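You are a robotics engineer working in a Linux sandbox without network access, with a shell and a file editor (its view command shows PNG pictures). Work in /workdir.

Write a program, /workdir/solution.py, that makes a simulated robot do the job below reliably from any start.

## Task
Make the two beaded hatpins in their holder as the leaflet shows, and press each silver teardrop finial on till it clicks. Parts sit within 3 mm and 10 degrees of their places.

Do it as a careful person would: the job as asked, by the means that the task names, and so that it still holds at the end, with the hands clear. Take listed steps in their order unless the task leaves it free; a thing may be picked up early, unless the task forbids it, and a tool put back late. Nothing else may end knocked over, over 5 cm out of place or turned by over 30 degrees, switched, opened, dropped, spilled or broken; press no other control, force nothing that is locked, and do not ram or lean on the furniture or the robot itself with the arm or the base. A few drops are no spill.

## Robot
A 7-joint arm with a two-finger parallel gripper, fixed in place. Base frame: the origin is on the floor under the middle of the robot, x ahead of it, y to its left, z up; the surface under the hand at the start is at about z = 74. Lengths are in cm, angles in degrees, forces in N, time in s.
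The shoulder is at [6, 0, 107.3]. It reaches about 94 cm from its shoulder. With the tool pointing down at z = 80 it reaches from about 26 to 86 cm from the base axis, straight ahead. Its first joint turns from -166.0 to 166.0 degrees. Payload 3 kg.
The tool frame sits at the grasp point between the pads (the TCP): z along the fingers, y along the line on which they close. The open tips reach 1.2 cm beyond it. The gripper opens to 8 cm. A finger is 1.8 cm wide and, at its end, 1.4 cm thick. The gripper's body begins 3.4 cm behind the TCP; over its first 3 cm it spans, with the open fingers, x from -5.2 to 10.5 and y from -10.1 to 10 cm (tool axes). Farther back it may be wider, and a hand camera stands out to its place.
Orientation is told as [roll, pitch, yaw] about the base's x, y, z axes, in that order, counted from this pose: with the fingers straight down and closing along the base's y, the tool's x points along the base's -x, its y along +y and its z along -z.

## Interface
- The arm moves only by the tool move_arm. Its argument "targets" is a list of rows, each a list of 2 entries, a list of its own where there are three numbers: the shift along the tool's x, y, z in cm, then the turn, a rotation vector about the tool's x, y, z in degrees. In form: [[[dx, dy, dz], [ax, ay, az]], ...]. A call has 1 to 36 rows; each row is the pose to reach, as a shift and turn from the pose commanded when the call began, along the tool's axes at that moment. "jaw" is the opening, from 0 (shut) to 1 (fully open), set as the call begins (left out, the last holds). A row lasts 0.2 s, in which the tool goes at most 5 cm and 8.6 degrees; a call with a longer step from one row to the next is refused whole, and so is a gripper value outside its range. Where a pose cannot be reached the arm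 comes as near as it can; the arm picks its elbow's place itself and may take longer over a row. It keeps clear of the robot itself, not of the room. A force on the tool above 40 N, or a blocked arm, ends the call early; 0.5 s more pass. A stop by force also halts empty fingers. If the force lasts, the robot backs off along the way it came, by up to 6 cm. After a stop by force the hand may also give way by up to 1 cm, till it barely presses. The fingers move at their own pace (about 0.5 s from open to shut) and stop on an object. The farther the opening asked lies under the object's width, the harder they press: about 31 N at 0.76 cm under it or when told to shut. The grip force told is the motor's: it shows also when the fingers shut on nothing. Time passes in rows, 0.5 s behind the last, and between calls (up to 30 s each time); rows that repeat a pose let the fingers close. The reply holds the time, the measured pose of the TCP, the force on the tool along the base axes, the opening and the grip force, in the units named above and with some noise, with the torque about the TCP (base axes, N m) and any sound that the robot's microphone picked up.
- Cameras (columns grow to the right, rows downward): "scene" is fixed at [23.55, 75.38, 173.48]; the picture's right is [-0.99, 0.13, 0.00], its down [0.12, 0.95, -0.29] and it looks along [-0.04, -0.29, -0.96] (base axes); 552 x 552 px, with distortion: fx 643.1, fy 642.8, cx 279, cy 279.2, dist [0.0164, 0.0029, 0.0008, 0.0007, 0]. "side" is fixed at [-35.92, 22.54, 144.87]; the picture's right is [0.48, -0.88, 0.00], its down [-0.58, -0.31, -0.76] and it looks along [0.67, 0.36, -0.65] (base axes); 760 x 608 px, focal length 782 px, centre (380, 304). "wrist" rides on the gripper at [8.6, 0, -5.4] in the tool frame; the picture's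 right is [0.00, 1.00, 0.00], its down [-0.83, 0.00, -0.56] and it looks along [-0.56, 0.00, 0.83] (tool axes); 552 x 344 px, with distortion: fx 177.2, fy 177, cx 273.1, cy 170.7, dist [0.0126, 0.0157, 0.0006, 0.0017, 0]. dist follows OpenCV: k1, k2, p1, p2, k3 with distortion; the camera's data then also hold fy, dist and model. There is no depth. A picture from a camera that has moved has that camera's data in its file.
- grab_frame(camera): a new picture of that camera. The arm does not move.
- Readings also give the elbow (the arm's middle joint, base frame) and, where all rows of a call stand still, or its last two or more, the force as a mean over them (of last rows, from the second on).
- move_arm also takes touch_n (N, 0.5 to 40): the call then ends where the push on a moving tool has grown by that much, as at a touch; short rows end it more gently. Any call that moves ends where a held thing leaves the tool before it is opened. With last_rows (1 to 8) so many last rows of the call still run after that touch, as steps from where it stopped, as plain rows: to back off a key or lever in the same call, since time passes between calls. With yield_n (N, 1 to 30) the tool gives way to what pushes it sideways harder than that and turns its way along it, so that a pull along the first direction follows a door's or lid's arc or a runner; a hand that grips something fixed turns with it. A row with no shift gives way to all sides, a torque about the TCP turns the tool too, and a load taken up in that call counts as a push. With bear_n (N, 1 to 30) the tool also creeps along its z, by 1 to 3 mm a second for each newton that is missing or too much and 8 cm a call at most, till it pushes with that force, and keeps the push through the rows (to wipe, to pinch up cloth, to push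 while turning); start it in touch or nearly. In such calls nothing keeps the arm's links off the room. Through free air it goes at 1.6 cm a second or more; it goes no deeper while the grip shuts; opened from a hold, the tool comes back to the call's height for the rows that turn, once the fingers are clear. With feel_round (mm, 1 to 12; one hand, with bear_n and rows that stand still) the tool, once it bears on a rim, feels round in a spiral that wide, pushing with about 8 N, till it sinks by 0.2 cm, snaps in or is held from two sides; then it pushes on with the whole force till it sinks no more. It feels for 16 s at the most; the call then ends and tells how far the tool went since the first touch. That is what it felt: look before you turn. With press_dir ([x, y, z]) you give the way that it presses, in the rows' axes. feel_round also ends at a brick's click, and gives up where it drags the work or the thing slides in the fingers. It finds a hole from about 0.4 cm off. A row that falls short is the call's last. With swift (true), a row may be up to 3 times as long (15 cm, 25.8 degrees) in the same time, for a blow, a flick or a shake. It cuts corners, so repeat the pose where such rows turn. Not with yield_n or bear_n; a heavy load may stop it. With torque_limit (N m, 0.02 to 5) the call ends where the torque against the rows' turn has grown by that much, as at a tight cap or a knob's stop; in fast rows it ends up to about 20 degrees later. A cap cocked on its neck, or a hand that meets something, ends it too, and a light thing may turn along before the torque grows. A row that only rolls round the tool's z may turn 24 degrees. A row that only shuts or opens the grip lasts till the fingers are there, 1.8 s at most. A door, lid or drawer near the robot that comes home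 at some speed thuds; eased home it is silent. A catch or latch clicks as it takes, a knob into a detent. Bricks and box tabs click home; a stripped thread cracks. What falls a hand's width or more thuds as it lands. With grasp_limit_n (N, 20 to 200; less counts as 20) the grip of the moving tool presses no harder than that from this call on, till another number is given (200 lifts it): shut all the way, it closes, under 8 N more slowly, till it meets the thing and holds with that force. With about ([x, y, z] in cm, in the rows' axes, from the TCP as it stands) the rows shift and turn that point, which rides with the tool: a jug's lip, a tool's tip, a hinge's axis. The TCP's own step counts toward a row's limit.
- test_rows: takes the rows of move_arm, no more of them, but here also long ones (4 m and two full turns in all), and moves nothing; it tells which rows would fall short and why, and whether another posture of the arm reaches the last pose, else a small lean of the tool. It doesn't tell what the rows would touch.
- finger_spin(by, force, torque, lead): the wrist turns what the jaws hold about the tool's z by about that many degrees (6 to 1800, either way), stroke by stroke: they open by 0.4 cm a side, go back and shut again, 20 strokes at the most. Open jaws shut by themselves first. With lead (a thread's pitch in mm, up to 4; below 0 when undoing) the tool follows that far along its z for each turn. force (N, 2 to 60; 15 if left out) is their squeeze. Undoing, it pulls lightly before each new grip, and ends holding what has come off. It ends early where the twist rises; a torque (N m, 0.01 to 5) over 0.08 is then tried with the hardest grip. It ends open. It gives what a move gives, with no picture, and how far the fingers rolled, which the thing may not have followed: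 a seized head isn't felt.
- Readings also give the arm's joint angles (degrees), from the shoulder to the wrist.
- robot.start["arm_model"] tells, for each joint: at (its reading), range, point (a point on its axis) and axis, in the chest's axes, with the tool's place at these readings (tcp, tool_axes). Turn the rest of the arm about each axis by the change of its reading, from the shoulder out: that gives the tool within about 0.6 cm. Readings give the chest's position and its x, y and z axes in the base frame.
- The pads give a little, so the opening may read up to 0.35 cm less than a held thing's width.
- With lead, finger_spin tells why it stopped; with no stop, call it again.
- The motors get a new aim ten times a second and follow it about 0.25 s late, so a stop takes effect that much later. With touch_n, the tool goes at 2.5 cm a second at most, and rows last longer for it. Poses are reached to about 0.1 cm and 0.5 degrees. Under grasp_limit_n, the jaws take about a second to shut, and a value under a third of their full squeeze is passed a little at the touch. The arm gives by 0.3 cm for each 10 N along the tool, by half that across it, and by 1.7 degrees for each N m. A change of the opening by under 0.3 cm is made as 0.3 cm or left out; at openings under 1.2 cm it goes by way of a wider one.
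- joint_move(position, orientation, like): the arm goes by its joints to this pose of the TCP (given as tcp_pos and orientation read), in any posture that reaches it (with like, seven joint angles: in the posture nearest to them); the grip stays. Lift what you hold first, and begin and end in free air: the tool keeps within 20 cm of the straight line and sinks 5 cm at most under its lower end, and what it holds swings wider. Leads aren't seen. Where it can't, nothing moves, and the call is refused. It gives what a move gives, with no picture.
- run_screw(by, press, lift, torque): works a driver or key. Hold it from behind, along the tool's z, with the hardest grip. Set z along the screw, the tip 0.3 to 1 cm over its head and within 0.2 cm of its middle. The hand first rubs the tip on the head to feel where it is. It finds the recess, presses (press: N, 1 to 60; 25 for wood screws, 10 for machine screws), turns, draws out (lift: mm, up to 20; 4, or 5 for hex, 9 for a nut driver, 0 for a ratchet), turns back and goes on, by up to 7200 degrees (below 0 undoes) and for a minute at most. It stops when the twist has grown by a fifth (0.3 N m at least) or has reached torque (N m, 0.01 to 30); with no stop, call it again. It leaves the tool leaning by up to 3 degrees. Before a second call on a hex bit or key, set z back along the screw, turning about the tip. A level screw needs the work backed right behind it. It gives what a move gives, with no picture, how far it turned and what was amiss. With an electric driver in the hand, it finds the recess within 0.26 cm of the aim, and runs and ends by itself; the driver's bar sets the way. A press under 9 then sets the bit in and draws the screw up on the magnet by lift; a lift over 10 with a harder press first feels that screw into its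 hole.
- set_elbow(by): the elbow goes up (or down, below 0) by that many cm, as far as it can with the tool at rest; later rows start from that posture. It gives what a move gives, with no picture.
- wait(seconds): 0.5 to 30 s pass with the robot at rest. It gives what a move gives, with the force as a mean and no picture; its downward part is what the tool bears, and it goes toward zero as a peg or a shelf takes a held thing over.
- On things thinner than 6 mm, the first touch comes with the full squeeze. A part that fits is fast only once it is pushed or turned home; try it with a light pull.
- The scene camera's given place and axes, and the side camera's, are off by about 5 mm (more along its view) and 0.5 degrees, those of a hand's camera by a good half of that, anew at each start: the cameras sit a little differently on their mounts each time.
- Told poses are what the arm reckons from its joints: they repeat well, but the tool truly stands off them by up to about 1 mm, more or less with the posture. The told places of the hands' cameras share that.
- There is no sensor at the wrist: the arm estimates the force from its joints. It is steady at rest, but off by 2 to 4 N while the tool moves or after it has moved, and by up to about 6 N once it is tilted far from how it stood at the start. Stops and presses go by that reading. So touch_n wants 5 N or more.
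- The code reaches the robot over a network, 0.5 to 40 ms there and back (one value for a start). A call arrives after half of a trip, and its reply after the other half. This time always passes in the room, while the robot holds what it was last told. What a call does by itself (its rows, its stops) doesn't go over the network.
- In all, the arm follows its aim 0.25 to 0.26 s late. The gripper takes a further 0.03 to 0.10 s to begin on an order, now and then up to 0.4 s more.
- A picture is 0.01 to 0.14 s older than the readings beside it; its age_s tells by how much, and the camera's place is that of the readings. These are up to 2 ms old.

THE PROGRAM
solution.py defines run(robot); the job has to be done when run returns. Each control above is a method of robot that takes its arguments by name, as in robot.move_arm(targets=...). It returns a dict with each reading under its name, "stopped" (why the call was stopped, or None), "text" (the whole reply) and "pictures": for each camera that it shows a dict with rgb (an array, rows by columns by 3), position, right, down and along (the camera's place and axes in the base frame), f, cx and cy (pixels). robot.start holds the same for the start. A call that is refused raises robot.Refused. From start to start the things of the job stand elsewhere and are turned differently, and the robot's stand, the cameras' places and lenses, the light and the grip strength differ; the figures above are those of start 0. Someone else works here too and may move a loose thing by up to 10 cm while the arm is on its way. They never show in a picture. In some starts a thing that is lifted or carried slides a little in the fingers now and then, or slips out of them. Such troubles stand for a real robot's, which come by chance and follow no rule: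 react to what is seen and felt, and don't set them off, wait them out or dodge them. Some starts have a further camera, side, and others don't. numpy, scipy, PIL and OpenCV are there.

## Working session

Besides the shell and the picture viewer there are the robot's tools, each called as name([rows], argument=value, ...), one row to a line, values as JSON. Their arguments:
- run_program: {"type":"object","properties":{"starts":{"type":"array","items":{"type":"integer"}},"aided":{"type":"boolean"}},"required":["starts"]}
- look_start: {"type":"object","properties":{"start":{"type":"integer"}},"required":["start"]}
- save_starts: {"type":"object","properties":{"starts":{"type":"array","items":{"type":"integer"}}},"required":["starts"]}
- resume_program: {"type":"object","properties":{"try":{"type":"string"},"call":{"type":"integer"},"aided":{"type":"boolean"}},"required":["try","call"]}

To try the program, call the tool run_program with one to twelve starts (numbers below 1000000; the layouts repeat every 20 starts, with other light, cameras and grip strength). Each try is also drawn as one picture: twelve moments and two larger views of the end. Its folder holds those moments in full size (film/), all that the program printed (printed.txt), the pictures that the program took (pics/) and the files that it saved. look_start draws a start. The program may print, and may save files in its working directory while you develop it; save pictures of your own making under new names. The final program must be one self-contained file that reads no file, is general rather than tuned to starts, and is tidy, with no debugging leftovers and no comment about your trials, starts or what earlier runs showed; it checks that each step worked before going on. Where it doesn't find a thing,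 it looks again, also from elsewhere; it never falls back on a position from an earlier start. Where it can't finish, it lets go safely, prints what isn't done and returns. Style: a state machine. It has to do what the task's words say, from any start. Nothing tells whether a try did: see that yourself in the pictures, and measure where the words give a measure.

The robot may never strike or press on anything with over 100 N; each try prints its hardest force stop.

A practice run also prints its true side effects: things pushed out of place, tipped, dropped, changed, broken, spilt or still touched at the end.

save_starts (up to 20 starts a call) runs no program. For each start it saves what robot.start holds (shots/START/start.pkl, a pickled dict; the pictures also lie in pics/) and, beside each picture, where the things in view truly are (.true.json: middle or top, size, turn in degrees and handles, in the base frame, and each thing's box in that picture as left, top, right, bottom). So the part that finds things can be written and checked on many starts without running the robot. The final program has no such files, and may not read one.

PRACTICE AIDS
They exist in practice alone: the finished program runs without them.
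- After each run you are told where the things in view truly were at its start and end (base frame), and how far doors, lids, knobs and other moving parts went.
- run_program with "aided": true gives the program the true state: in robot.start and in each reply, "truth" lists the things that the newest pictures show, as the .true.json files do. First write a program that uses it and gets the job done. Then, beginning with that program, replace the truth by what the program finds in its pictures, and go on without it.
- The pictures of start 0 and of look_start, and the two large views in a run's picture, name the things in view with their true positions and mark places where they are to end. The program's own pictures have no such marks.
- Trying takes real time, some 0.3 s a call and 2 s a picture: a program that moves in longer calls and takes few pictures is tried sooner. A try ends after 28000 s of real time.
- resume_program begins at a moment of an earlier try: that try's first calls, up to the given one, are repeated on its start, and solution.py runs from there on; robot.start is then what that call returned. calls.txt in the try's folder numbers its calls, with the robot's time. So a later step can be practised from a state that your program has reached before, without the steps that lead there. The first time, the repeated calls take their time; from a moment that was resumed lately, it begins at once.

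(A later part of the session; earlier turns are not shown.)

```bash
cd /workdir && cat src/a_head.py src/b_view.py src/c_holder.py src/d_space.py
```

```text
"""Make two beaded hatpins in their holder and press their finials home.

The wrist camera is calibrated on the holder's sockets and surveys the table.  Each part is then measured by
fitting its outline to several pictures, gripped in a pose that a height map shows to be free, measured again in
the hand and put in its place.  A state machine (class Job) runs the steps and checks each of them.

Lengths are in cm, angles in degrees, forces in N; places are in the robot's base frame.
"""
import copy
import warnings
from contextlib import suppress
from dataclasses import dataclass, replace
from functools import cached_property, lru_cache
from itertools import islice, product

import cv2
import numpy as np
from scipy import ndimage
from scipy.optimize import least_squares
from scipy.spatial.transform import Rotation

UP = np.array([0.0, 0.0, 1.0])
NOMINAL_TABLE = 74.0

# The kit.
HOLDER_BASE = (7.8, 4.1, 1.2)           # half length, half width, height
HOLDER_BLOCK = (6.0, 2.2, 5.6)
SOCKET_OFFSET = 3.6
SOCKET_RADIUS = 0.75
BOARD_HEIGHT = 0.8
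BEAD_BOARD = (7.5, 8.5)                 # half sizes
PIN_BOARD = (6.5, 7.5)
PIN_BLOCK = (5.0, 1.5, 3.6)
PIN_BLOCK_OFFSET = 3.45
PIN_SPACING = 5.6
PEG_HEIGHT, PEG_RADIUS = 1.3, 0.2
PEG_ROWS = (-5.0, 0.0, 5.0), (-6.0, -0.5, 5.0)
LEAFLET_HALF_WIDTH, LEAFLET_LENGTH, LEAFLET_LEAN = 21.3, 30.0, 29.0
WALL_BEHIND_LEAFLET = 17.0
CLUTTER_HEIGHT = 3.0
TALLEST_PART = 12.8
PIN_RADIUS = 0.12
PIN_FOOT, PIN_TIP = -4.28, 7.02         # from the middle of the collar
COLLAR_TOP = 0.37
COLLAR_SEATED = 0.48                    # middle of the collar over the socket
COLLAR_STORED = 5.48                    # middle of the collar over the table, in the pin board
FINIAL_LOOSE = 0.55                     # how far a finial goes onto the tip before it is pressed

# The hand, in the tool's axes.
FINGER_TIP, FINGER_HALF_WIDTH, FINGER_THICKNESS = 1.2, 0.9, 1.4
PALM = -3.4
WIDE_OPEN = 8.0
EMPTY = 0.07                            # the opening of shut fingers that hold nothing
VIEWING_OPENING = 7.0                   # leaves the camera a clear view between the fingers

# The arm.
JOINT_MARGIN = 2.5
MOST_RANGE = 0.93                       # share of a joint's range that a planned pose may use
EASY_STRETCH, FULL_STRETCH = 66.6, 71.3     # from shoulder to wrist
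ARM_LIFT = np.array([0, -10, 0, 4, 0, 0, 0.0])      # of the joints, raises the hand in any posture
UPRIGHT = np.array([np.nan, -20, np.nan, 55, 0, 40, np.nan])    # joints that draw the arm up over its base
LINK_RADIUS = 7.5
TRAVEL_GAP = 1.8
FREE_AIR_TOUCH = 9.0
LIGHT_TOUCH = 6.0
HARDEST_PRESS = 33.0
STAND_STILL = [[[0, 0, 0], [0, 0, 0]]]


class Trouble(Exception):
    """A step did not work; the state machine decides how to go on."""


class NoWay(Trouble):
    """The arm cannot get to a pose."""


# ---------------------------------------------------------------------------------------------- geometry

def unit(v):
    v = np.asarray(v, float)
    return v / np.maximum(np.linalg.norm(v, axis=-1, keepdims=True), 1e-12)


def heading(angle):
    return np.array([np.cos(np.radians(angle)), np.sin(np.radians(angle)), 0.0])


def bearing(v):
    return float(np.degrees(np.arctan2(v[1], v[0])))


def wrapped(angle, period=360):
    return (angle + period / 2) % period - period / 2


def angle_between(a, b):
    return np.degrees(np.arccos(np.clip(unit(a) @ unit(b), -1, 1)))


def turn(axis, angle):
    """The rotation about a coordinate axis (0, 1 or 2)."""
    c, s = np.cos(np.radians(angle)), np.sin(np.radians(angle))
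    i, j = (axis + 1) % 3, (axis + 2) % 3
    matrix = np.eye(3)
    matrix[i, i], matrix[i, j], matrix[j, i], matrix[j, j] = c, -s, s, c
    return matrix


FINGERS_DOWN = np.diag([-1.0, 1.0, -1.0])


def attitude(yaw, tilt=0.0, roll=0.0):
    """The tool's axes.  The camera looks along `yaw`; a positive tilt raises it, leaning the hand away from it."""
    return turn(2, yaw) @ FINGERS_DOWN @ turn(1, tilt) @ turn(0, roll)


def tilt_of(up):
    """The tilt at which a direction in the tool's axes points upward."""
    return np.degrees(np.arctan2(up[..., 0], -up[..., 2]))


def cross_axes(axis):
    """Two unit vectors at right angles to an axis and to each other."""
    first = unit(np.cross(axis, np.where(np.abs(axis[..., 2:]) < 0.9, UP, [0.0, 1.0, 0.0])))
    return first, np.cross(axis, first)


def lattice(*ranges):
    return np.stack(np.meshgrid(*ranges, indexing="ij"), -1).reshape(-1, len(ranges))


def span(half, step):
    count = int(round(half / step))
    return np.arange(-count, count + 1) * step


@dataclass
class Frame:
    """A place on the table with a direction."""
    origin: np.ndarray
    yaw: float

    def at(self, along, across, up=0.0):
        return self.origin + np.stack(np.broadcast_arrays(along, across, up), -1) @ turn(2, self.yaw).T

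    def local(self, points):
        return (points - self.origin) @ turn(2, self.yaw)

    def covers(self, points, half, margin=0.0):
        return np.all(np.abs(self.local(points)[..., :2]) < np.add(half[:2], margin), -1)


@dataclass
class Pose:
    """A place and the axes of the tool, with the joint angles for it once they are planned."""
    position: np.ndarray
    axes: np.ndarray
    joints: np.ndarray = None

    def world(self, points):
        return self.position + points @ self.axes.T

    def local(self, points):
        return (points - self.position) @ self.axes

    def orientation(self):
        """Roll, pitch and yaw; with the fingers level, any of the triples that mean the same."""
        with warnings.catch_warnings():
            warnings.simplefilter("ignore")
            return Rotation.from_matrix(self.axes @ FINGERS_DOWN).as_euler("xyz", degrees=True).tolist()

    def shifted(self, shift):
        return Pose(self.position + shift, self.axes, self.joints)

    def raised(self, height):
        return self.shifted(UP * height)


def stacked(poses):
    return np.array([pose.position for pose in poses]), np.array([pose.axes for pose in poses])


# ---------------------------------------------------------------------------------------------- pictures

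EDGE_CONTRAST = 0.1


class View:
    """One picture with its camera.  `mount` corrects the told place (3 values) and axes (a rotation vector)."""

    def __init__(self, picture, mount=np.zeros(6)):
        self.picture = picture
        told = np.array([picture["right"], picture["down"], picture["along"]], float).T
        self.told_axes = Rotation.from_matrix(told).as_matrix()
        self.eye, self.axes = None, None
        self.correct(mount)
        self.focal = np.array([picture["f"], picture.get("fy", picture["f"])])
        self.middle = np.array([picture["cx"], picture["cy"]])
        self.dist = np.asarray(picture.get("dist", np.zeros(5)), float)
        self.hidden = np.zeros(picture["rgb"].shape[:2], np.float32)
        self.tool = self.space = None
        self.tensors = {}

    def correct(self, mount):
        self.eye = np.asarray(self.picture["position"], float) + self.told_axes @ mount[:3]
        self.axes = self.told_axes @ Rotation.from_rotvec(mount[3:]).as_matrix()

    def from_tool(self):
        """The same picture, placed in the tool's axes."""
        view = copy.copy(self)
        view.eye, view.axes, view.space = self.tool.local(self.eye), self.tool.axes.T @ self.axes, None
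        return view

    def project(self, points):
        """Pixels of points; those behind the camera or far off its axis land outside the picture."""
        local = (points - self.eye) @ self.axes
        depth = np.maximum(local[..., 2], 1e-3)
        x, y = np.clip(local[..., 0] / depth, -3, 3), np.clip(local[..., 1] / depth, -3, 3)
        k1, k2, p1, p2, k3 = self.dist
        r2 = x * x + y * y
        gain = 1 + r2 * (k1 + r2 * (k2 + r2 * k3))
        bent = np.stack([x * gain + 2 * p1 * x * y + p2 * (r2 + 2 * x * x),
                         y * gain + 2 * p2 * x * y + p1 * (r2 + 2 * y * y)], -1)
        return bent * self.focal + self.middle

    @staticmethod
    def read(image, pixels, outside=0.0):
        """Interpolated values of an image at an array of pixels."""
        flat = pixels.reshape(-1, 2).astype(np.float32)
        count = len(flat)
        rows = np.resize(flat, (count // 1024 + 1, 1024, 2))
        values = cv2.remap(image, rows, None, cv2.INTER_LINEAR, borderValue=(outside,) * 4)
        return values.reshape((-1,) + image.shape[2:])[:count].reshape(pixels.shape[:-1] + image.shape[2:])

    @cached_property
    def log(self):
        return np.log(self.picture["rgb"].astype(np.float32) + 12)

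    def colour(self, points):
        return self.read(self.log, self.project(points))

    def sees(self, points):
        """Which points are in the picture and hidden neither by the hand nor by a fixture."""
        seen = self.read(self.hidden, self.project(points), outside=1.0) < 0.01
        return seen & ~self.space.blocks(self.eye, points) if self.space else seen

    def edges(self, pixels, courses, blur):
        """How clear an edge runs through each pixel on the given course, from 0 to 1."""
        if blur not in self.tensors:
            tone = np.log(self.picture["rgb"].astype(np.float32) + 25)
            fine = cv2.GaussianBlur(cv2.resize(tone, None, fx=2, fy=2, interpolation=cv2.INTER_CUBIC), (0, 0), 2 * blur)
            gx, gy = (cv2.Scharr(fine, -1, *order, scale=(0.5 + blur) / 16) for order in ((1, 0), (0, 1)))
            self.tensors[blur] = np.stack([(gx * gx).mean(-1), (gx * gy).mean(-1), (gy * gy).mean(-1)], -1)
        xx, xy, yy = np.moveaxis(self.read(self.tensors[blur], 2 * pixels + 0.5), -1, 0)
        dx, dy = np.moveaxis(courses.astype(np.float32), -1, 0)
        along = np.maximum(xx * dx * dx + 2 * xy * dx * dy + yy * dy * dy, 0)
        across = np.maximum(np.sqrt(np.maximum(xx + yy - along, 0)) - np.sqrt(along), 0)
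        return across / (across + EDGE_CONTRAST)

def disc_kernel(inner, outer, cell):
    offsets = span(outer + cell, cell)
    radius = np.hypot(*np.meshgrid(offsets, offsets))
    kernel = np.clip((outer - radius) / cell + 0.5, 0, 1) - (np.clip((inner - radius) / cell + 0.5, 0, 1) if inner else 0)
    return (kernel / kernel.sum()).astype(np.float32)


def local_peaks(score, size, least, most):
    """Rows and columns of the highest local maxima."""
    peaks = np.argwhere((score == ndimage.maximum_filter(score, size)) & (score > least))
    return peaks[np.argsort(-score[tuple(peaks.T)])][:most]


def find_sockets(view, table=NOMINAL_TABLE):
    """Pairs of brass rings on dark wood, best first: (score, the two places)."""
    cell, height = 0.2, table + HOLDER_BLOCK[2]
    xs, ys = np.arange(-40, 95, cell), np.arange(-95, 95, cell)
    points = np.stack(np.broadcast_arrays(xs[None, :], ys[:, None], height), -1)
    colour = view.colour(points)
    seen = cv2.erode(view.sees(points).astype(np.uint8), np.ones((17, 17), np.uint8))
    ring, around = (cv2.filter2D(colour, -1, disc_kernel(*radii, cell)) for radii in ((0.3, 0.7), (1.0, 1.6)))
    rise = ring - around
    wooden = around[..., 0] - around[..., 2]
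    score = np.minimum(rise[..., 1], 2 * (rise[..., 1] - rise[..., 2])) * seen * (wooden > 0.03)
    peaks = local_peaks(score, 9, 0.08, 40)
    pairs = []
    for i, first in enumerate(peaks):
        for second in peaks[:i]:
            places = points[tuple(first)], points[tuple(second)]
            if abs(np.linalg.norm(places[0] - places[1]) - 2 * SOCKET_OFFSET) > 0.55:
                continue
            top = Frame(np.mean(places, 0), bearing(places[0] - places[1]))
            wood = view.colour(top.at(*lattice([-5.2, -2, -1, 0, 1, 2, 5.2], [-1.4, 0, 1.4]).T))
            odd = np.abs(wood - np.median(wood, 0)).mean()
            if np.median(wood[:, 0] - wood[:, 1]) > 0.05:
                pairs.append((min(score[tuple(first)], score[tuple(second)]) - odd, np.array(places)))
    return sorted((pair for pair in pairs if pair[0] > 0.03), key=lambda pair: -pair[0])



# ---------------------------------------------------------------------------------------------- free space

def corner_gap(aside, above):
    return np.where((aside > 0) & (above > 0), np.hypot(aside, above), np.maximum(aside, above))


@dataclass
class Column:
    """An upright box with rounded corners; `top` is a height in the base frame."""
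    frame: Frame
    half: tuple
    top: float
    radius: float = 0.0

    def aside(self, points):
        beyond = np.abs(self.frame.local(points)[..., :2]) - self.half[:2]
        return np.linalg.norm(np.maximum(beyond, 0), axis=-1) + np.minimum(beyond.max(-1), 0) - self.radius

    def gap(self, points):
        return corner_gap(self.aside(points), points[..., 2] - self.top)

    def blocks(self, eye, points):
        """Which points it hides from an eye."""
        start, ends = self.frame.local(eye), self.frame.local(points)
        high = np.append(np.add(self.half[:2], self.radius), self.top - self.frame.origin[2])
        low = np.append(-high[:2], -1e3)
        first, second = ((side - start) / (ends - start + 1e-9) for side in (low, high))
        enter, leave = np.minimum(first, second).max(-1), np.maximum(first, second).min(-1)
        return (enter < leave) & (leave > 0) & ((1 - enter) * np.linalg.norm(ends - start, axis=-1) > 0.4)


@dataclass
class Spire(Column):
    """A round column that narrows to `tip_radius` above its `shoulder`."""
    shoulder: float = 0.0
    tip_radius: float = 0.0

    def gap(self, points):
        aside = self.aside(points)
        return np.minimum(corner_gap(aside, points[..., 2] - self.shoulder),
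                          corner_gap(aside + self.radius - self.tip_radius, points[..., 2] - self.top))


@dataclass
class Leaflet:
    """The leaflet, leaning back from its bottom edge, and the wall behind it."""
    frame: Frame
    half_width: float
    top: float = np.inf

    def gap(self, points):
        along, across, up = np.moveaxis(self.frame.local(points), -1, 0)
        sine, cosine = np.sin(np.radians(LEAFLET_LEAN)), np.cos(np.radians(LEAFLET_LEAN))
        face = np.maximum(up * sine - across * cosine, up - LEAFLET_LENGTH * cosine)
        return np.minimum(corner_gap(np.abs(along) - self.half_width, face), WALL_BEHIND_LEAFLET - across)


@dataclass
class Pegs:
    """The pegs of the bead board."""
    frame: Frame
    top: float

    def gap(self, points):
        local = self.frame.local(points)
        aside = np.hypot(*(np.abs(local[..., k:k + 1] - row).min(-1) for k, row in enumerate(PEG_ROWS)))
        return corner_gap(aside - PEG_RADIUS, points[..., 2] - self.top)


class Clutter:
    """Cells of a chart that hold something other than the kit."""

    def __init__(self, chart, mask, top):
        self.chart, self.top = chart, top
        self.distance = (ndimage.distance_transform_edt(~mask) * chart.cell).astype(np.float32)

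    def aside(self, points):
        return View.read(self.distance, self.chart.pixels(points)) - self.chart.cell / 2

    def gap(self, points):
        return corner_gap(self.aside(points), points[..., 2] - self.top)


class Workspace:
    """What stands on the table: fixtures under their names, loose parts under themselves.

    Nothing overhangs, so the way straight up from a free pose is free as well.
    """

    def __init__(self):
        self.table = NOMINAL_TABLE
        self.floor = NOMINAL_TABLE + TALLEST_PART
        self.things = {}

    def gap(self, points, ignore=(), far=3.0):
        """How far each point is from the nearest thing, up to `far`."""
        flat = points.reshape(-1, 3)
        gap = np.full(len(flat), float(far)) if "floor" in ignore else np.minimum(flat[:, 2] - self.floor, far)
        lowest, middle = flat[:, 2].min(), flat.mean(0)
        reach = np.hypot(*(flat - middle)[:, :2].T).max() + far
        for name, thing in self.things.items():
            if name in ignore or lowest >= thing.top + far or (isinstance(thing, Column) and thing.aside(middle) > reach):
                continue
            low = flat[:, 2] < thing.top + far
            gap[low] = np.minimum(gap[low], thing.gap(flat[low]))
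        return gap.reshape(points.shape[:-1])

    def fixtures(self):
        return [thing for name, thing in self.things.items() if isinstance(name, str) and isinstance(thing, Column)]

    def loose(self):
        return [name for name in self.things if not isinstance(name, str)]

    def blocks(self, eye, points):
        """Which points the holder, the pin block or a hatpin hides from an eye; a hatpin does not hide itself."""
        hidden = np.zeros(points.shape[:-1], bool)
        for thing in self.fixtures():
            if thing.top > self.table + 1:
                hidden |= thing.blocks(eye, points) & (not thing.radius or thing.aside(points) > 0.4)
        return hidden

    def in_sight(self, eyes, target):
        """From which eyes the way to a place is open."""
        blocked = [thing.blocks(eyes, target) for thing in self.fixtures() if thing.aside(target) > 0]
        return ~np.any(blocked + [np.zeros(len(eyes), bool)], 0)

    def support(self, points):
        """The height of what a part near each point would lie on."""
        height = np.full(points.shape[:-1], self.table)
        for thing in self.fixtures():
            under = (thing.aside(points) < 0) & (thing.top < points[..., 2] + 1.2)
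            height = np.where(under, np.maximum(height, thing.top), height)
        return height


def box_points(x, y, z, step):
    """Points on the faces of a box that spans the three given ranges."""
    points = lattice(*(np.linspace(low, high, int(np.ceil(abs(high - low) / step)) + 1) for low, high in (x, y, z)))
    return points[np.any((points == points.min(0)) | (points == points.max(0)), 1)]


def finger_boxes(opening):
    """The two fingertips, then the two thicker roots."""
    inner = opening / 2
    tips = [((-FINGER_HALF_WIDTH, FINGER_HALF_WIDTH), (side * inner, side * (inner + FINGER_THICKNESS)),
             (-0.8, FINGER_TIP)) for side in (-1, 1)]
    return tips + [((-1.1, 1.1), (side * inner, side * (inner + 2.8)), (PALM, -0.8)) for side in (-1, 1)]


@lru_cache(maxsize=None)
def finger_points(opening):
    return np.vstack([box_points(*box, step=0.5 if box[2][1] > 0 else 0.9) for box in finger_boxes(opening)])


HAND_BODY = np.vstack([
    box_points((-2.2, 2.2), (-10.2, 10.2), (-9.0, PALM), 1.15),
    box_points((-2.6, 2.6), (-10.2, 10.2), (-15.5, -9.0), 2.2),
    box_points((-5.2, -2.2), (-2.0, 2.0), (-9.0, -5.0), 1.0),
    box_points((7.4, 10.6), (-1.4, 1.4), (-8.2, -4.5), 1.1),
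    box_points((3.0, 6.6), (-1.0, 1.0), (-10.2, -6.6), 1.2),
    [radius * heading(angle) + depth * UP for angle in range(0, 360, 15)
     for radius, depth in ((3.3, -9.5), (4.5, -9.5), (4.5, -11), (4.5, -12.5), (4.5, -14), (4.8, -16))]])
```

```bash
cd /workdir && cat src/e_arm.py
```

```text
# ---------------------------------------------------------------------------------------------- the arm

class Kinematics:
    """The chain of joints, from the model that the robot gives at the start."""

    def __init__(self, start):
        model, chest = start["arm_model"], np.array(start["chest axes"], float)
        self.rest = np.array(model["at"], float)
        self.low, self.high = np.array(model["range"], float).T + [[JOINT_MARGIN], [-JOINT_MARGIN]]
        self.points = np.array(model["point"]) @ chest + start["chest position"]
        self.hinges = unit(np.array(model["axis"]) @ chest)
        self.skews = np.cross(np.eye(3), self.hinges[:, None])
        self.tool = Pose(np.array(model["tcp"]) @ chest + start["chest position"],
                         Rotation.from_matrix((np.array(model["tool_axes"]) @ chest).T).as_matrix())
        self.shoulder = self.points[0]
        wrist = self.tool.local(self.points[5])
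        self.wrist_depth, self.wrist_offset = -wrist[2], np.hypot(*wrist[:2])

    def forward(self, joints):
        """The tool's pose, and a point and the direction of each joint's axis."""
        angles = np.radians(joints - self.rest)[:, None, None]
        turns = np.eye(3) + np.sin(angles) * self.skews + (1 - np.cos(angles)) * self.skews @ self.skews
        rotation, shift = np.eye(3), np.zeros(3)
        points, hinges = np.empty((2, 7, 3))
        for i, point in enumerate(self.points):
            points[i], hinges[i] = rotation @ point + shift, rotation @ self.hinges[i]
            rotation = rotation @ turns[i]
            shift = points[i] - rotation @ point
        return Pose(rotation @ self.tool.position + shift, rotation @ self.tool.axes, joints), points, hinges

    def links(self, joints):
        """Centres of balls that cover the forearm and the wrist."""
        pose, points, _ = self.forward(joints)
        return np.vstack([np.linspace(points[3], points[5], 6), pose.world(-self.wrist_depth * UP)])

    def stretch(self, positions, axes):
        """The least distance from shoulder to wrist with which poses can be reached."""
        shoulder = np.einsum("...i,...ij->...j", self.shoulder - positions, axes)
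        return np.hypot(np.hypot(shoulder[..., 0], shoulder[..., 1]) - self.wrist_offset,
                        shoulder[..., 2] + self.wrist_depth)

    def solve(self, pose, joints):
        """Joint angles for a pose, found from a first guess and kept off the limits; None if there are none."""
        for step in range(45):
            now, points, hinges = self.forward(joints)
            error = np.append((pose.position - now.position) / 30,
                              Rotation.from_matrix(pose.axes @ now.axes.T).as_rotvec())
            if step > 14 and np.abs(error).max() < 1e-3:
                return joints
            jacobian = np.hstack([np.cross(hinges, now.position - points) / 30, hinges]).T
            inverse = jacobian.T @ np.linalg.inv(jacobian @ jacobian.T + 2e-3 * np.eye(6))
            used = self.range_used(joints)
            wish = -0.3 * used ** 7 - 0.3 * used * (np.arange(7) == 2)
            change = inverse @ error + (wish - inverse @ jacobian @ wish) * (step < 25)
            joints = np.clip(joints + np.degrees(change) / max(1, np.abs(change).max() / 0.4), self.low, self.high)
        return None

    def range_used(self, joints):
        return (2 * joints - self.low - self.high) / (self.high - self.low)

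    def plain(self, joints):
        """Whether a posture has the elbow up, the wrist well bent and room in all joints."""
        return joints is not None and abs(joints[2]) < 50 and joints[5] > 12 \
            and np.abs(self.range_used(joints)).max() < MOST_RANGE

    def awkwardness(self, joints):
        """A cost for joints near their limits and for an elbow that is turned out."""
        return 1.5 * np.abs(self.range_used(joints)).max() ** 8 + 0.06 * max(abs(joints[2]) - 15, 0)

    def postures(self, pose, headroom=0.0):
        """Plain postures for a pose from which the tool can rise by `headroom`."""
        swing = bearing(pose.world(-self.wrist_depth * UP) - self.shoulder)
        for twist in (0, 100, -100):
            guess = np.array([swing, 20, 0, 115, twist, 50, 0.0])
            near = self.forward(guess)[0].axes.T @ pose.axes
            roll = np.degrees(np.arctan2(near[1, 0] - near[0, 1], near[0, 0] + near[1, 1]))
            middle = (self.low[6] + self.high[6]) / 2
            guess[6] = np.clip(middle + wrapped(roll - middle), self.low[6], self.high[6])
            joints = self.solve(pose, guess)
            if self.plain(joints) and (headroom <= 0 or self.plain(self.solve(pose.raised(headroom), joints))):
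                yield joints


class Arm:
    """Planned and guarded motions of the robot, and its wrist camera."""

    def __init__(self, robot, space):
        self.robot, self.space = robot, space
        self.reading = robot.start
        self.kinematics = Kinematics(robot.start)
        told = View(robot.start["pictures"]["wrist"])
        self.lever = (told.eye - self.pose.position) @ told.axes
        self.camera = self.pose.local(told.eye)
        self.mount = np.zeros(6)
        self.load = np.zeros((0, 3))        # points of the held part, in the tool's axes
        self.clicks = 0

    @property
    def pose(self):
        axes = Rotation.from_euler("xyz", self.reading["orientation"], degrees=True).as_matrix() @ FINGERS_DOWN
        return Pose(np.array(self.reading["tcp_pos"], float), axes, np.array(self.reading["joint angles"], float))

    @property
    def opening(self):
        return self.reading["opening"]

    @property
    def holding(self):
        return len(self.load) > 0

    @property
    def force(self):
        return np.array(self.reading.get("mean force", self.reading["ft_force"]), float)

    def look(self):
        """A wrist picture, placed by the tool's readings and with the hand masked out."""
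        picture = self.listen(self.robot.grab_frame(camera="wrist"))["pictures"]["wrist"]
        place = self.pose.position + View(picture).axes @ self.lever
        view = View(dict(picture, position=place), self.mount)
        view.tool, view.space = self.pose, self.space
        for box in finger_boxes(self.opening) + [((-2.2, 2.2), (-10.2, 10.2), (-5.0, PALM))]:
            pixels = view.project(view.tool.world(box_points(*box, step=1.5)))
            cv2.fillConvexPoly(view.hidden, cv2.convexHull(np.round(pixels).astype(np.int32)), 1.0)
        return view

    # Single calls.

    def listen(self, reply):
        self.clicks += any(sound in str(reply.get("heard")) for sound in ("snap", "click"))
        return reply

    def call(self, control, **arguments):
        """Returns whether the call was stopped.  Raises if a held part has left the fingers."""
        try:
            self.reading = self.listen(control(**arguments))
        except self.robot.Refused as refusal:
            raise NoWay(f"the robot refused a move ({refusal})") from refusal
        if self.holding and (self.opening < EMPTY or "left the tool" in str(self.reading["stopped"])):
            self.let_go_of_load()
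            raise Trouble("the part slipped out of the fingers")
        return bool(self.reading["stopped"])

    def let_go_of_load(self):
        self.load = np.zeros((0, 3))

    def move(self, goal, step=2.5, **options):
        """One straight move, with `step` cm to a row."""
        shift = self.pose.local(goal.position)
        twist = Rotation.from_matrix(self.pose.axes.T @ goal.axes).as_rotvec(degrees=True)
        count = int(np.clip(np.ceil(max(np.linalg.norm(shift) / step, np.linalg.norm(twist) / 6)), 1, 34))
        rows = [[(shift * k / count).tolist(), (twist * k / count).tolist()] for k in range(1, count + 1)]
        return self.call(self.robot.move_arm, targets=rows + rows[-1:] * 2, **options)

    def set_jaw(self, opening):
        self.let_go_of_load()
        self.call(self.robot.move_arm, targets=STAND_STILL * 3, jaw=min(opening / WIDE_OPEN, 1.0))

    def shut(self, width):
        """Shut the fingers on a part of about this width, little by little while they are far from it."""
        for opening in np.arange(self.opening - 0.6, width + 0.8, -0.6):
            self.set_jaw(opening)
        for _ in range(3):
            if not self.call(self.robot.move_arm, targets=STAND_STILL * 5, jaw=0.0):
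                return

    # Motions.

    def settle(self, goal, tolerance=0.07):
        """Move through free air, again while the tool falls short."""
        for _ in range(4):
            pose = self.pose
            if np.linalg.norm(goal.position - pose.position) + 4 * np.linalg.norm(goal.axes - pose.axes) \
                    < tolerance + 0.03:
                return
            self.move(goal)
        if np.linalg.norm(goal.position - self.pose.position) > tolerance + 0.5:
            raise Trouble("the arm does not reach its pose")

    def lower(self, goal):
        """Go down through air that should be free, ready to stop at a touch."""
        for _ in range(2):
            if not self.move(goal, step=1.5, touch_n=FREE_AIR_TOUCH):
                return
            self.settle(self.pose.raised(1.0), 0.3)
        raise Trouble("the hand met something on its way down")

    def feel(self, goal, slack, step=0.12):
        """Go down slowly until a touch; returns whether the tool came within `slack` of the goal's height."""
        for _ in range(2):
            self.move(goal, step=step, touch_n=LIGHT_TOUCH)
            if self.pose.position[2] < goal.position[2] + slack:
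                return True
        return False

    def land(self, goal, slack, step=0.2):
        """Like `feel`, but ends out of touch, so that the fingers do not scrape as they open or shut."""
        unloaded = self.force[2]
        arrived = self.feel(goal, slack, step)
        if self.reading["stopped"] or self.force[2] > unloaded + 2.5:
            self.move(self.pose.raised(0.08))
        return arrived

    def hand_points(self, opening):
        return np.vstack([HAND_BODY, finger_points(opening), self.load])

    def links_free(self, joints):
        return self.space.gap(self.kinematics.links(joints), far=LINK_RADIUS + 1).min() > LINK_RADIUS

    def way_free(self, first, last, least_gap=TRAVEL_GAP):
        """Whether the arm can go straight by its joints from one posture to another."""
        points = self.hand_points(self.opening)
        count = 2 + int(np.abs(last - first) @ [0.6, 0.6, 0.4, 0.4, 0.2, 0.2, 0.12])
        way = np.linspace(first, last, count)
        for joints in way[np.argsort(-np.abs(np.arange(count) - count / 2), kind="stable")]:
            pose = self.kinematics.forward(joints)[0]
            if self.space.gap(pose.world(points)).min() < least_gap or not self.links_free(joints):
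                return False
        return True

    def swing(self, joints, goal, splits=2):
        """Go straight by the joints from a posture to a planned pose, in legs along which the tool strays little."""
        start, middle = (self.kinematics.forward(angles)[0] for angles in (joints, (joints + goal.joints) / 2))
        stray = middle.position - (start.position + goal.position) / 2
        if np.linalg.norm(stray) < 6 and stray[2] > -1.5 and np.all(np.abs(goal.joints - joints) < [70] * 6 + [150]):
            try:
                if self.call(self.robot.joint_move, position=goal.position.tolist(), orientation=goal.orientation(),
                             like=goal.joints.tolist()):
                    raise Trouble("the arm was stopped on its way")
                return
            except NoWay:
                if not splits:
                    raise
                splits -= 1
        self.swing(joints, middle, splits)
        self.swing(middle.joints, goal, splits)

    def rungs(self, pose):
        """Free poses straight over a pose, from the lowest up, as far as the arm can follow."""
        points, joints, rungs = self.hand_points(self.opening), pose.joints, []
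        for rise in np.arange(0, max(self.space.table + 42 - pose.position[2], 1), 1.5):
            rung = pose.raised(rise)
            if self.space.gap(rung.world(points)).min() >= TRAVEL_GAP:
                joints = rung.joints = self.kinematics.solve(rung, joints) if rise else joints
                if joints is None or abs(joints[2]) > abs(pose.joints[2]) + 25:
                    break
                rungs.append(rung)
        return rungs

    def route(self, start, goal):
        """The lowest free way from over one pose to over another, as poses between which the joints go straight."""
        ladders = self.rungs(start), self.rungs(goal)
        if all(ladders):
            heights = np.arange(min(start.position[2], goal.position[2]), self.space.table + 43, 1.5)
            levels = {tuple(min(np.searchsorted([rung.position[2] for rung in ladder], height - 0.1), len(ladder) - 1)
                            for ladder in ladders) for height in heights}
            routes = [[ladder[level] for ladder, level in zip(ladders, pair)] for pair in sorted(levels)]
            first, last = routes[-1]
            for count in (1, 2, 3, 4):
                lifted = (self.kinematics.forward(pose.joints + count * ARM_LIFT)[0] for pose in (first, last))
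                routes.append([first, *lifted, last])
            for route in routes:
                if all(self.way_free(here.joints, there.joints) for here, there in zip(route, route[1:])):
                    return route
        raise NoWay("there is no free way for the arm")

    def travel(self, goal, opening=None):
        """Straight up, across at the lowest free height, and straight down to a planned pose."""
        if opening is not None:
            self.set_jaw(opening)
        for _ in range(4):
            first, *route = self.route(self.pose, goal)
            self.settle(first, 0.4)
            # On the way up the arm places its elbow itself, so the way across is checked from its true posture.
            if self.way_free(self.pose.joints, route[0].joints, TRAVEL_GAP - 0.6):
                break
        else:
            raise NoWay("there is no free way for the arm")
        for pose in route:
            self.swing(self.pose.joints, pose)
        if route[-1].position[2] > goal.position[2] + 0.1:
            self.lower(goal)

    def come_round(self, goal):
        """Back away, stand the arm upright and turn it toward a planned pose: the way past the mast on the stand."""
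        away = self.pose.joints
        away[0] += 30 * np.sign(away[0] + away[2] - goal.joints[0])
        for joints in away, *(np.where(np.isnan(UPRIGHT), ends, UPRIGHT) for ends in (away, goal.joints)):
            self.swing(self.pose.joints, self.kinematics.forward(joints)[0])

    def withdraw(self):
        """Go straight up until the hand is clear, and open it wide."""
        pose, points = self.pose, self.hand_points(VIEWING_OPENING)
        height = next((rise for rise in np.arange(0, 30, 0.5)
                       if self.space.gap(pose.raised(rise).world(points)).min() > TRAVEL_GAP), 30)
        if height:
            self.settle(pose.raised(height), 0.4)
        if abs(self.opening - VIEWING_OPENING) > 0.5:
            self.set_jaw(VIEWING_OPENING)

    # Planning.

    def risk(self, points, least_gap, ignore=()):
        """A cost for coming near to things; infinite if nearer than `least_gap`."""
        gap = self.space.gap(points, ignore).min()
        return np.inf if gap < least_gap else 1.5 * max(0.0, least_gap + 1.0 - gap)

    def choose(self, positions, axes, costs, risk):
        """The index and the planned pose of the cheapest candidate within reach; `risk(i, pose)` adds to its cost."""
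        stretch = self.kinematics.stretch(positions, axes)
        strain = 0.4 * np.maximum(stretch - EASY_STRETCH, 0) + 6 * np.maximum(stretch - (FULL_STRETCH - 0.7), 0)
        costs = np.where(stretch < FULL_STRETCH, costs + strain, np.inf)
        best, lowest, postures = None, np.inf, {}
        for i in np.argsort(costs):
            if costs[i] >= lowest:
                break
            pose = Pose(positions[i], axes[i])
            key = (np.round(pose.position / 2).tobytes(), pose.axes.tobytes())
            cost = np.inf if postures.get(key, True) is None else costs[i] + risk(i, pose)
            if cost >= lowest:
                continue
            if key not in postures:
                headroom = self.space.table + TALLEST_PART + TRAVEL_GAP + 1.5 - pose.world(HAND_BODY)[:, 2].min()
                postures[key] = next(filter(self.links_free, self.kinematics.postures(pose, headroom)), None)
            pose.joints = postures[key]
            if pose.joints is not None:
                cost += self.kinematics.awkwardness(pose.joints)
                if cost < lowest:
                    best, lowest = (i, pose), cost
        return best

    def look_at(self, target, yaw, slant, distance, tilt=0.0, leeway=20):
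        """Take a picture of a place from about the given direction and distance, or from as near as is free."""
        if self.opening < VIEWING_OPENING - 0.5:
            self.withdraw()
        options = lattice(span(leeway, 10), [0, -15, 15], [0, 15, 30, -12, -24], [0, 2, 4, 7, 10, 14])
        axes = np.array([attitude(yaw + a, tilt + t) for a, _, t, _ in options])
        slants = np.radians(slant + options[:, 1:2])
        backwards = -np.array([heading(yaw + a) for a in options[:, 0]])
        eyes = target + (distance + options[:, 3:]) * (np.sin(slants) * backwards + np.cos(slants) * UP)
        costs = np.abs(options) @ [0.03, 0.05, 0.03, 0.35] + 0.05 * np.maximum(-tilt - options[:, 2], 0)
        costs[~self.space.in_sight(eyes, target - 0.3 * UP)] = np.inf
        costs[slant + options[:, 1] + tilt + options[:, 2] > 55] = np.inf
        points = self.hand_points(self.opening)
        chosen = self.choose(eyes - axes @ self.camera, axes, costs,
                             lambda i, pose: self.risk(pose.world(points), TRAVEL_GAP))
        return chosen and self.look_from(chosen[1])

    def look_from(self, pose):
        """A picture from a planned pose; None if the arm cannot get there."""
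        try:
            self.travel(pose)
        except NoWay:
            return None
        return self.look()
```

```bash
cd /workdir && python3 an.py 034_start130 2>&1 | cut -c1-200 | tail -120
```

```text
0 find_holder  n0 p1  
1 calibrate  n2 p8  
2 survey hatpin n25 p6  
3 clear hatpin n37 p3  
4 clear hatpin n44 p3  
5 clear hatpin n53 p0  
6 choose_part hatpin n53 p3 sc 0.27 ld inf lean 1/2 err [ 0.05 -0.02  0.05] y40 t5 p6 g[-0.47  4.78]  
7 pick_up hatpin n63 p0 open 0.25 held [-0.44  0.    4.81] 
Traceback (most recent call last):
  File "/workdir/an.py", line 37, in <module>
    d=dev.load(glob.glob('runs/'+sys.argv[1])[0]); lines(d,sys.argv[2].split(',') if len(sys.argv)>2 else None)
                                                   ~~~~~^^^^^^^^^^^^^^^^^^^^^^^^^^^^^^^^^^^^^^^^^^^^^^^^^^^^^^^
  File "/workdir/an.py", line 31, in lines
    s=f"meas {m['centre']-h['centre']} a{tilt_of(m['axis'])-tilt_of(h['axis']):.1f},{np.degrees(m['axis'][1]):.1f} sc {m['score']:.2f} true {np.mean(T,0) if T else ''} tl {t and t['tilt']}"
              ~^^^^^^^^^^
TypeError: 'NoneType' object is not subscriptable
```

```bash
cd /workdir && cat an.py; ls runs | tail -14; cat runs/034_start130/printed.txt | head -60; ls runs/034_start130 runs/034_start130/film
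```

```text
"""an.py RUN [from] : one line per state"""
import sys,glob; sys.path.insert(0,'/workdir')
from hatpin import *; import dev
np.set_printoptions(precision=2,suppress=True,linewidth=220)
TN={'gold fluted bead':'fluted bead','red faceted bead':'faceted bead','purple faceted bead':'faceted bead','glass pearl':'glass pearl','teal barrel bead':'barrel bead','black barrel bead':'barrel bead','silver finial':'teardrop finial','hatpin':'hatpin'}
KINDS={k.name:k for k in SMALL_KINDS+[HATPIN]}
def tool(st): return Pose(np.array(st['tcp_pos']),Rotation.from_euler('xyz',st['orientation'],degrees=True).as_matrix()@FINGERS_DOWN)
def offset(d):
    for p in d['pics']:
        for t in p['truth'] or []:
            if 'holder' in t['name']: return np.array(t['centre'])+[0,0,2.8]-d['extra']['sockets'].mean(0)
    return np.zeros(3)
def near(p,name,place):
    c=[t for t in p['truth'] or [] if t['name']==name]
    return min(c,key=lambda t:np.linalg.norm(np.array(t['centre'])-place)) if c else None
def lines(d,only=None):
    off=offset(d); E=d['extra']['ev']
    for i,e in enumerate(E):
        L=[l for l in d['log'] if e['n0']<l['n']<=e['n1']]; P=[p for p in d['pics'] if p['tag']==i]; s=''
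        k=KINDS.get(e['kind']); mid=(k.shape.top+k.shape.bottom)/2 if k else 0
        if only and e['state'] not in only and 'trouble' not in e: continue
        if e['state']=='choose_part' and e['grasp'] and 'trouble' not in e:
            f=e['part']['fit']; t=near(P[-1],TN[e['kind']],f['centre']); g=e['grasp']; A=g['pose']['axes']
            s=f"sc {f['score']:.2f} ld {f['lead']:.2f} lean {angle_between(f['axis'],UP):.0f}"+(f"/{t['tilt']} err {f['centre']+mid*f['axis']+off-t['centre']}" if t else '')+f" y{bearing(-A[:,0]):.0f} t{tilt_of(A[2]):.0f} p{tilt_of(g['held']['axis']):.0f} g{g['held']['centre'][[0,2]]} {'' if e['direct'] else 'MOVE'}"
        if e['state']=='pick_up' and L: s=f"open {L[-1]['r']['opening']} held {e['held'] and e['held']['centre']}"
        if e['state']=='aim' and 'trouble' not in e:
            h,m=e['held'],e['measured']; T=[]
            for p in P:
                tp=tool(p['state']); t=near(p,TN[e['kind']],tp.world(h['centre']+mid*h['axis']))
                if t: T.append(tp.local(np.array(t['centre'])-off)-h['centre']-mid*h['axis'])
            s=f"meas {m['centre']-h['centre']} a{tilt_of(m['axis'])-tilt_of(h['axis']):.1f},{np.degrees(m['axis'][1]):.1f} sc {m['score']:.2f} true {np.mean(T,0) if T else ''} tl {t and t['tilt']}"
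            pin=e['pins'][e['stack'][0]=='r']; s+=f" pin {pin['score']:.2f} {pin['axis'][:2]*7}"
        if e['state'] in('put_in','press','put_down'):
            s=' '.join(f"{l['r']['tcp_pos'][2]}:{l['r']['ft_force'][2]:.0f}{'!' if l['r']['stopped'] else ''}{l['r'].get('heard','')}" for l in L if 'touch_n' in l['kw'] or 'jaw' in l['kw'] or abs(l['r']['ft_force'][2])>5)
        print(i,e['state'],(e['kind'] or '')[:6],f"n{e['n0']} p{len(P)}",s,e.get('trouble',''))
if __name__=='__main__':
    d=dev.load(glob.glob('runs/'+sys.argv[1])[0]); lines(d,sys.argv[2].split(',') if len(sys.argv)>2 else None)
032_start108
033_start108
034_start102
034_start104
034_start124
034_start130
034_start131
034_start132
034_start133
034_start134
034_start135
034_start136
034_start137
034_start21
Trouble: the glass pearl does not go into its place.
Trouble: the glass pearl does not go into its place.
Both hatpins are made, and both finials have clicked.
cpu 70 pics 153
runs/034_start130:
calls.txt
film
film.png
hatpin_used.py
pics
printed.txt
rec.pkl
solution.py

runs/034_start130/film:
00_0s.png
01_37s.png
02_83s.png
03_121s.png
04_182s.png
05_252s.png
06_390s.png
07_542s.png
08_711s.png
09_832s.png
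10_974s.png
11_1130s.png
```

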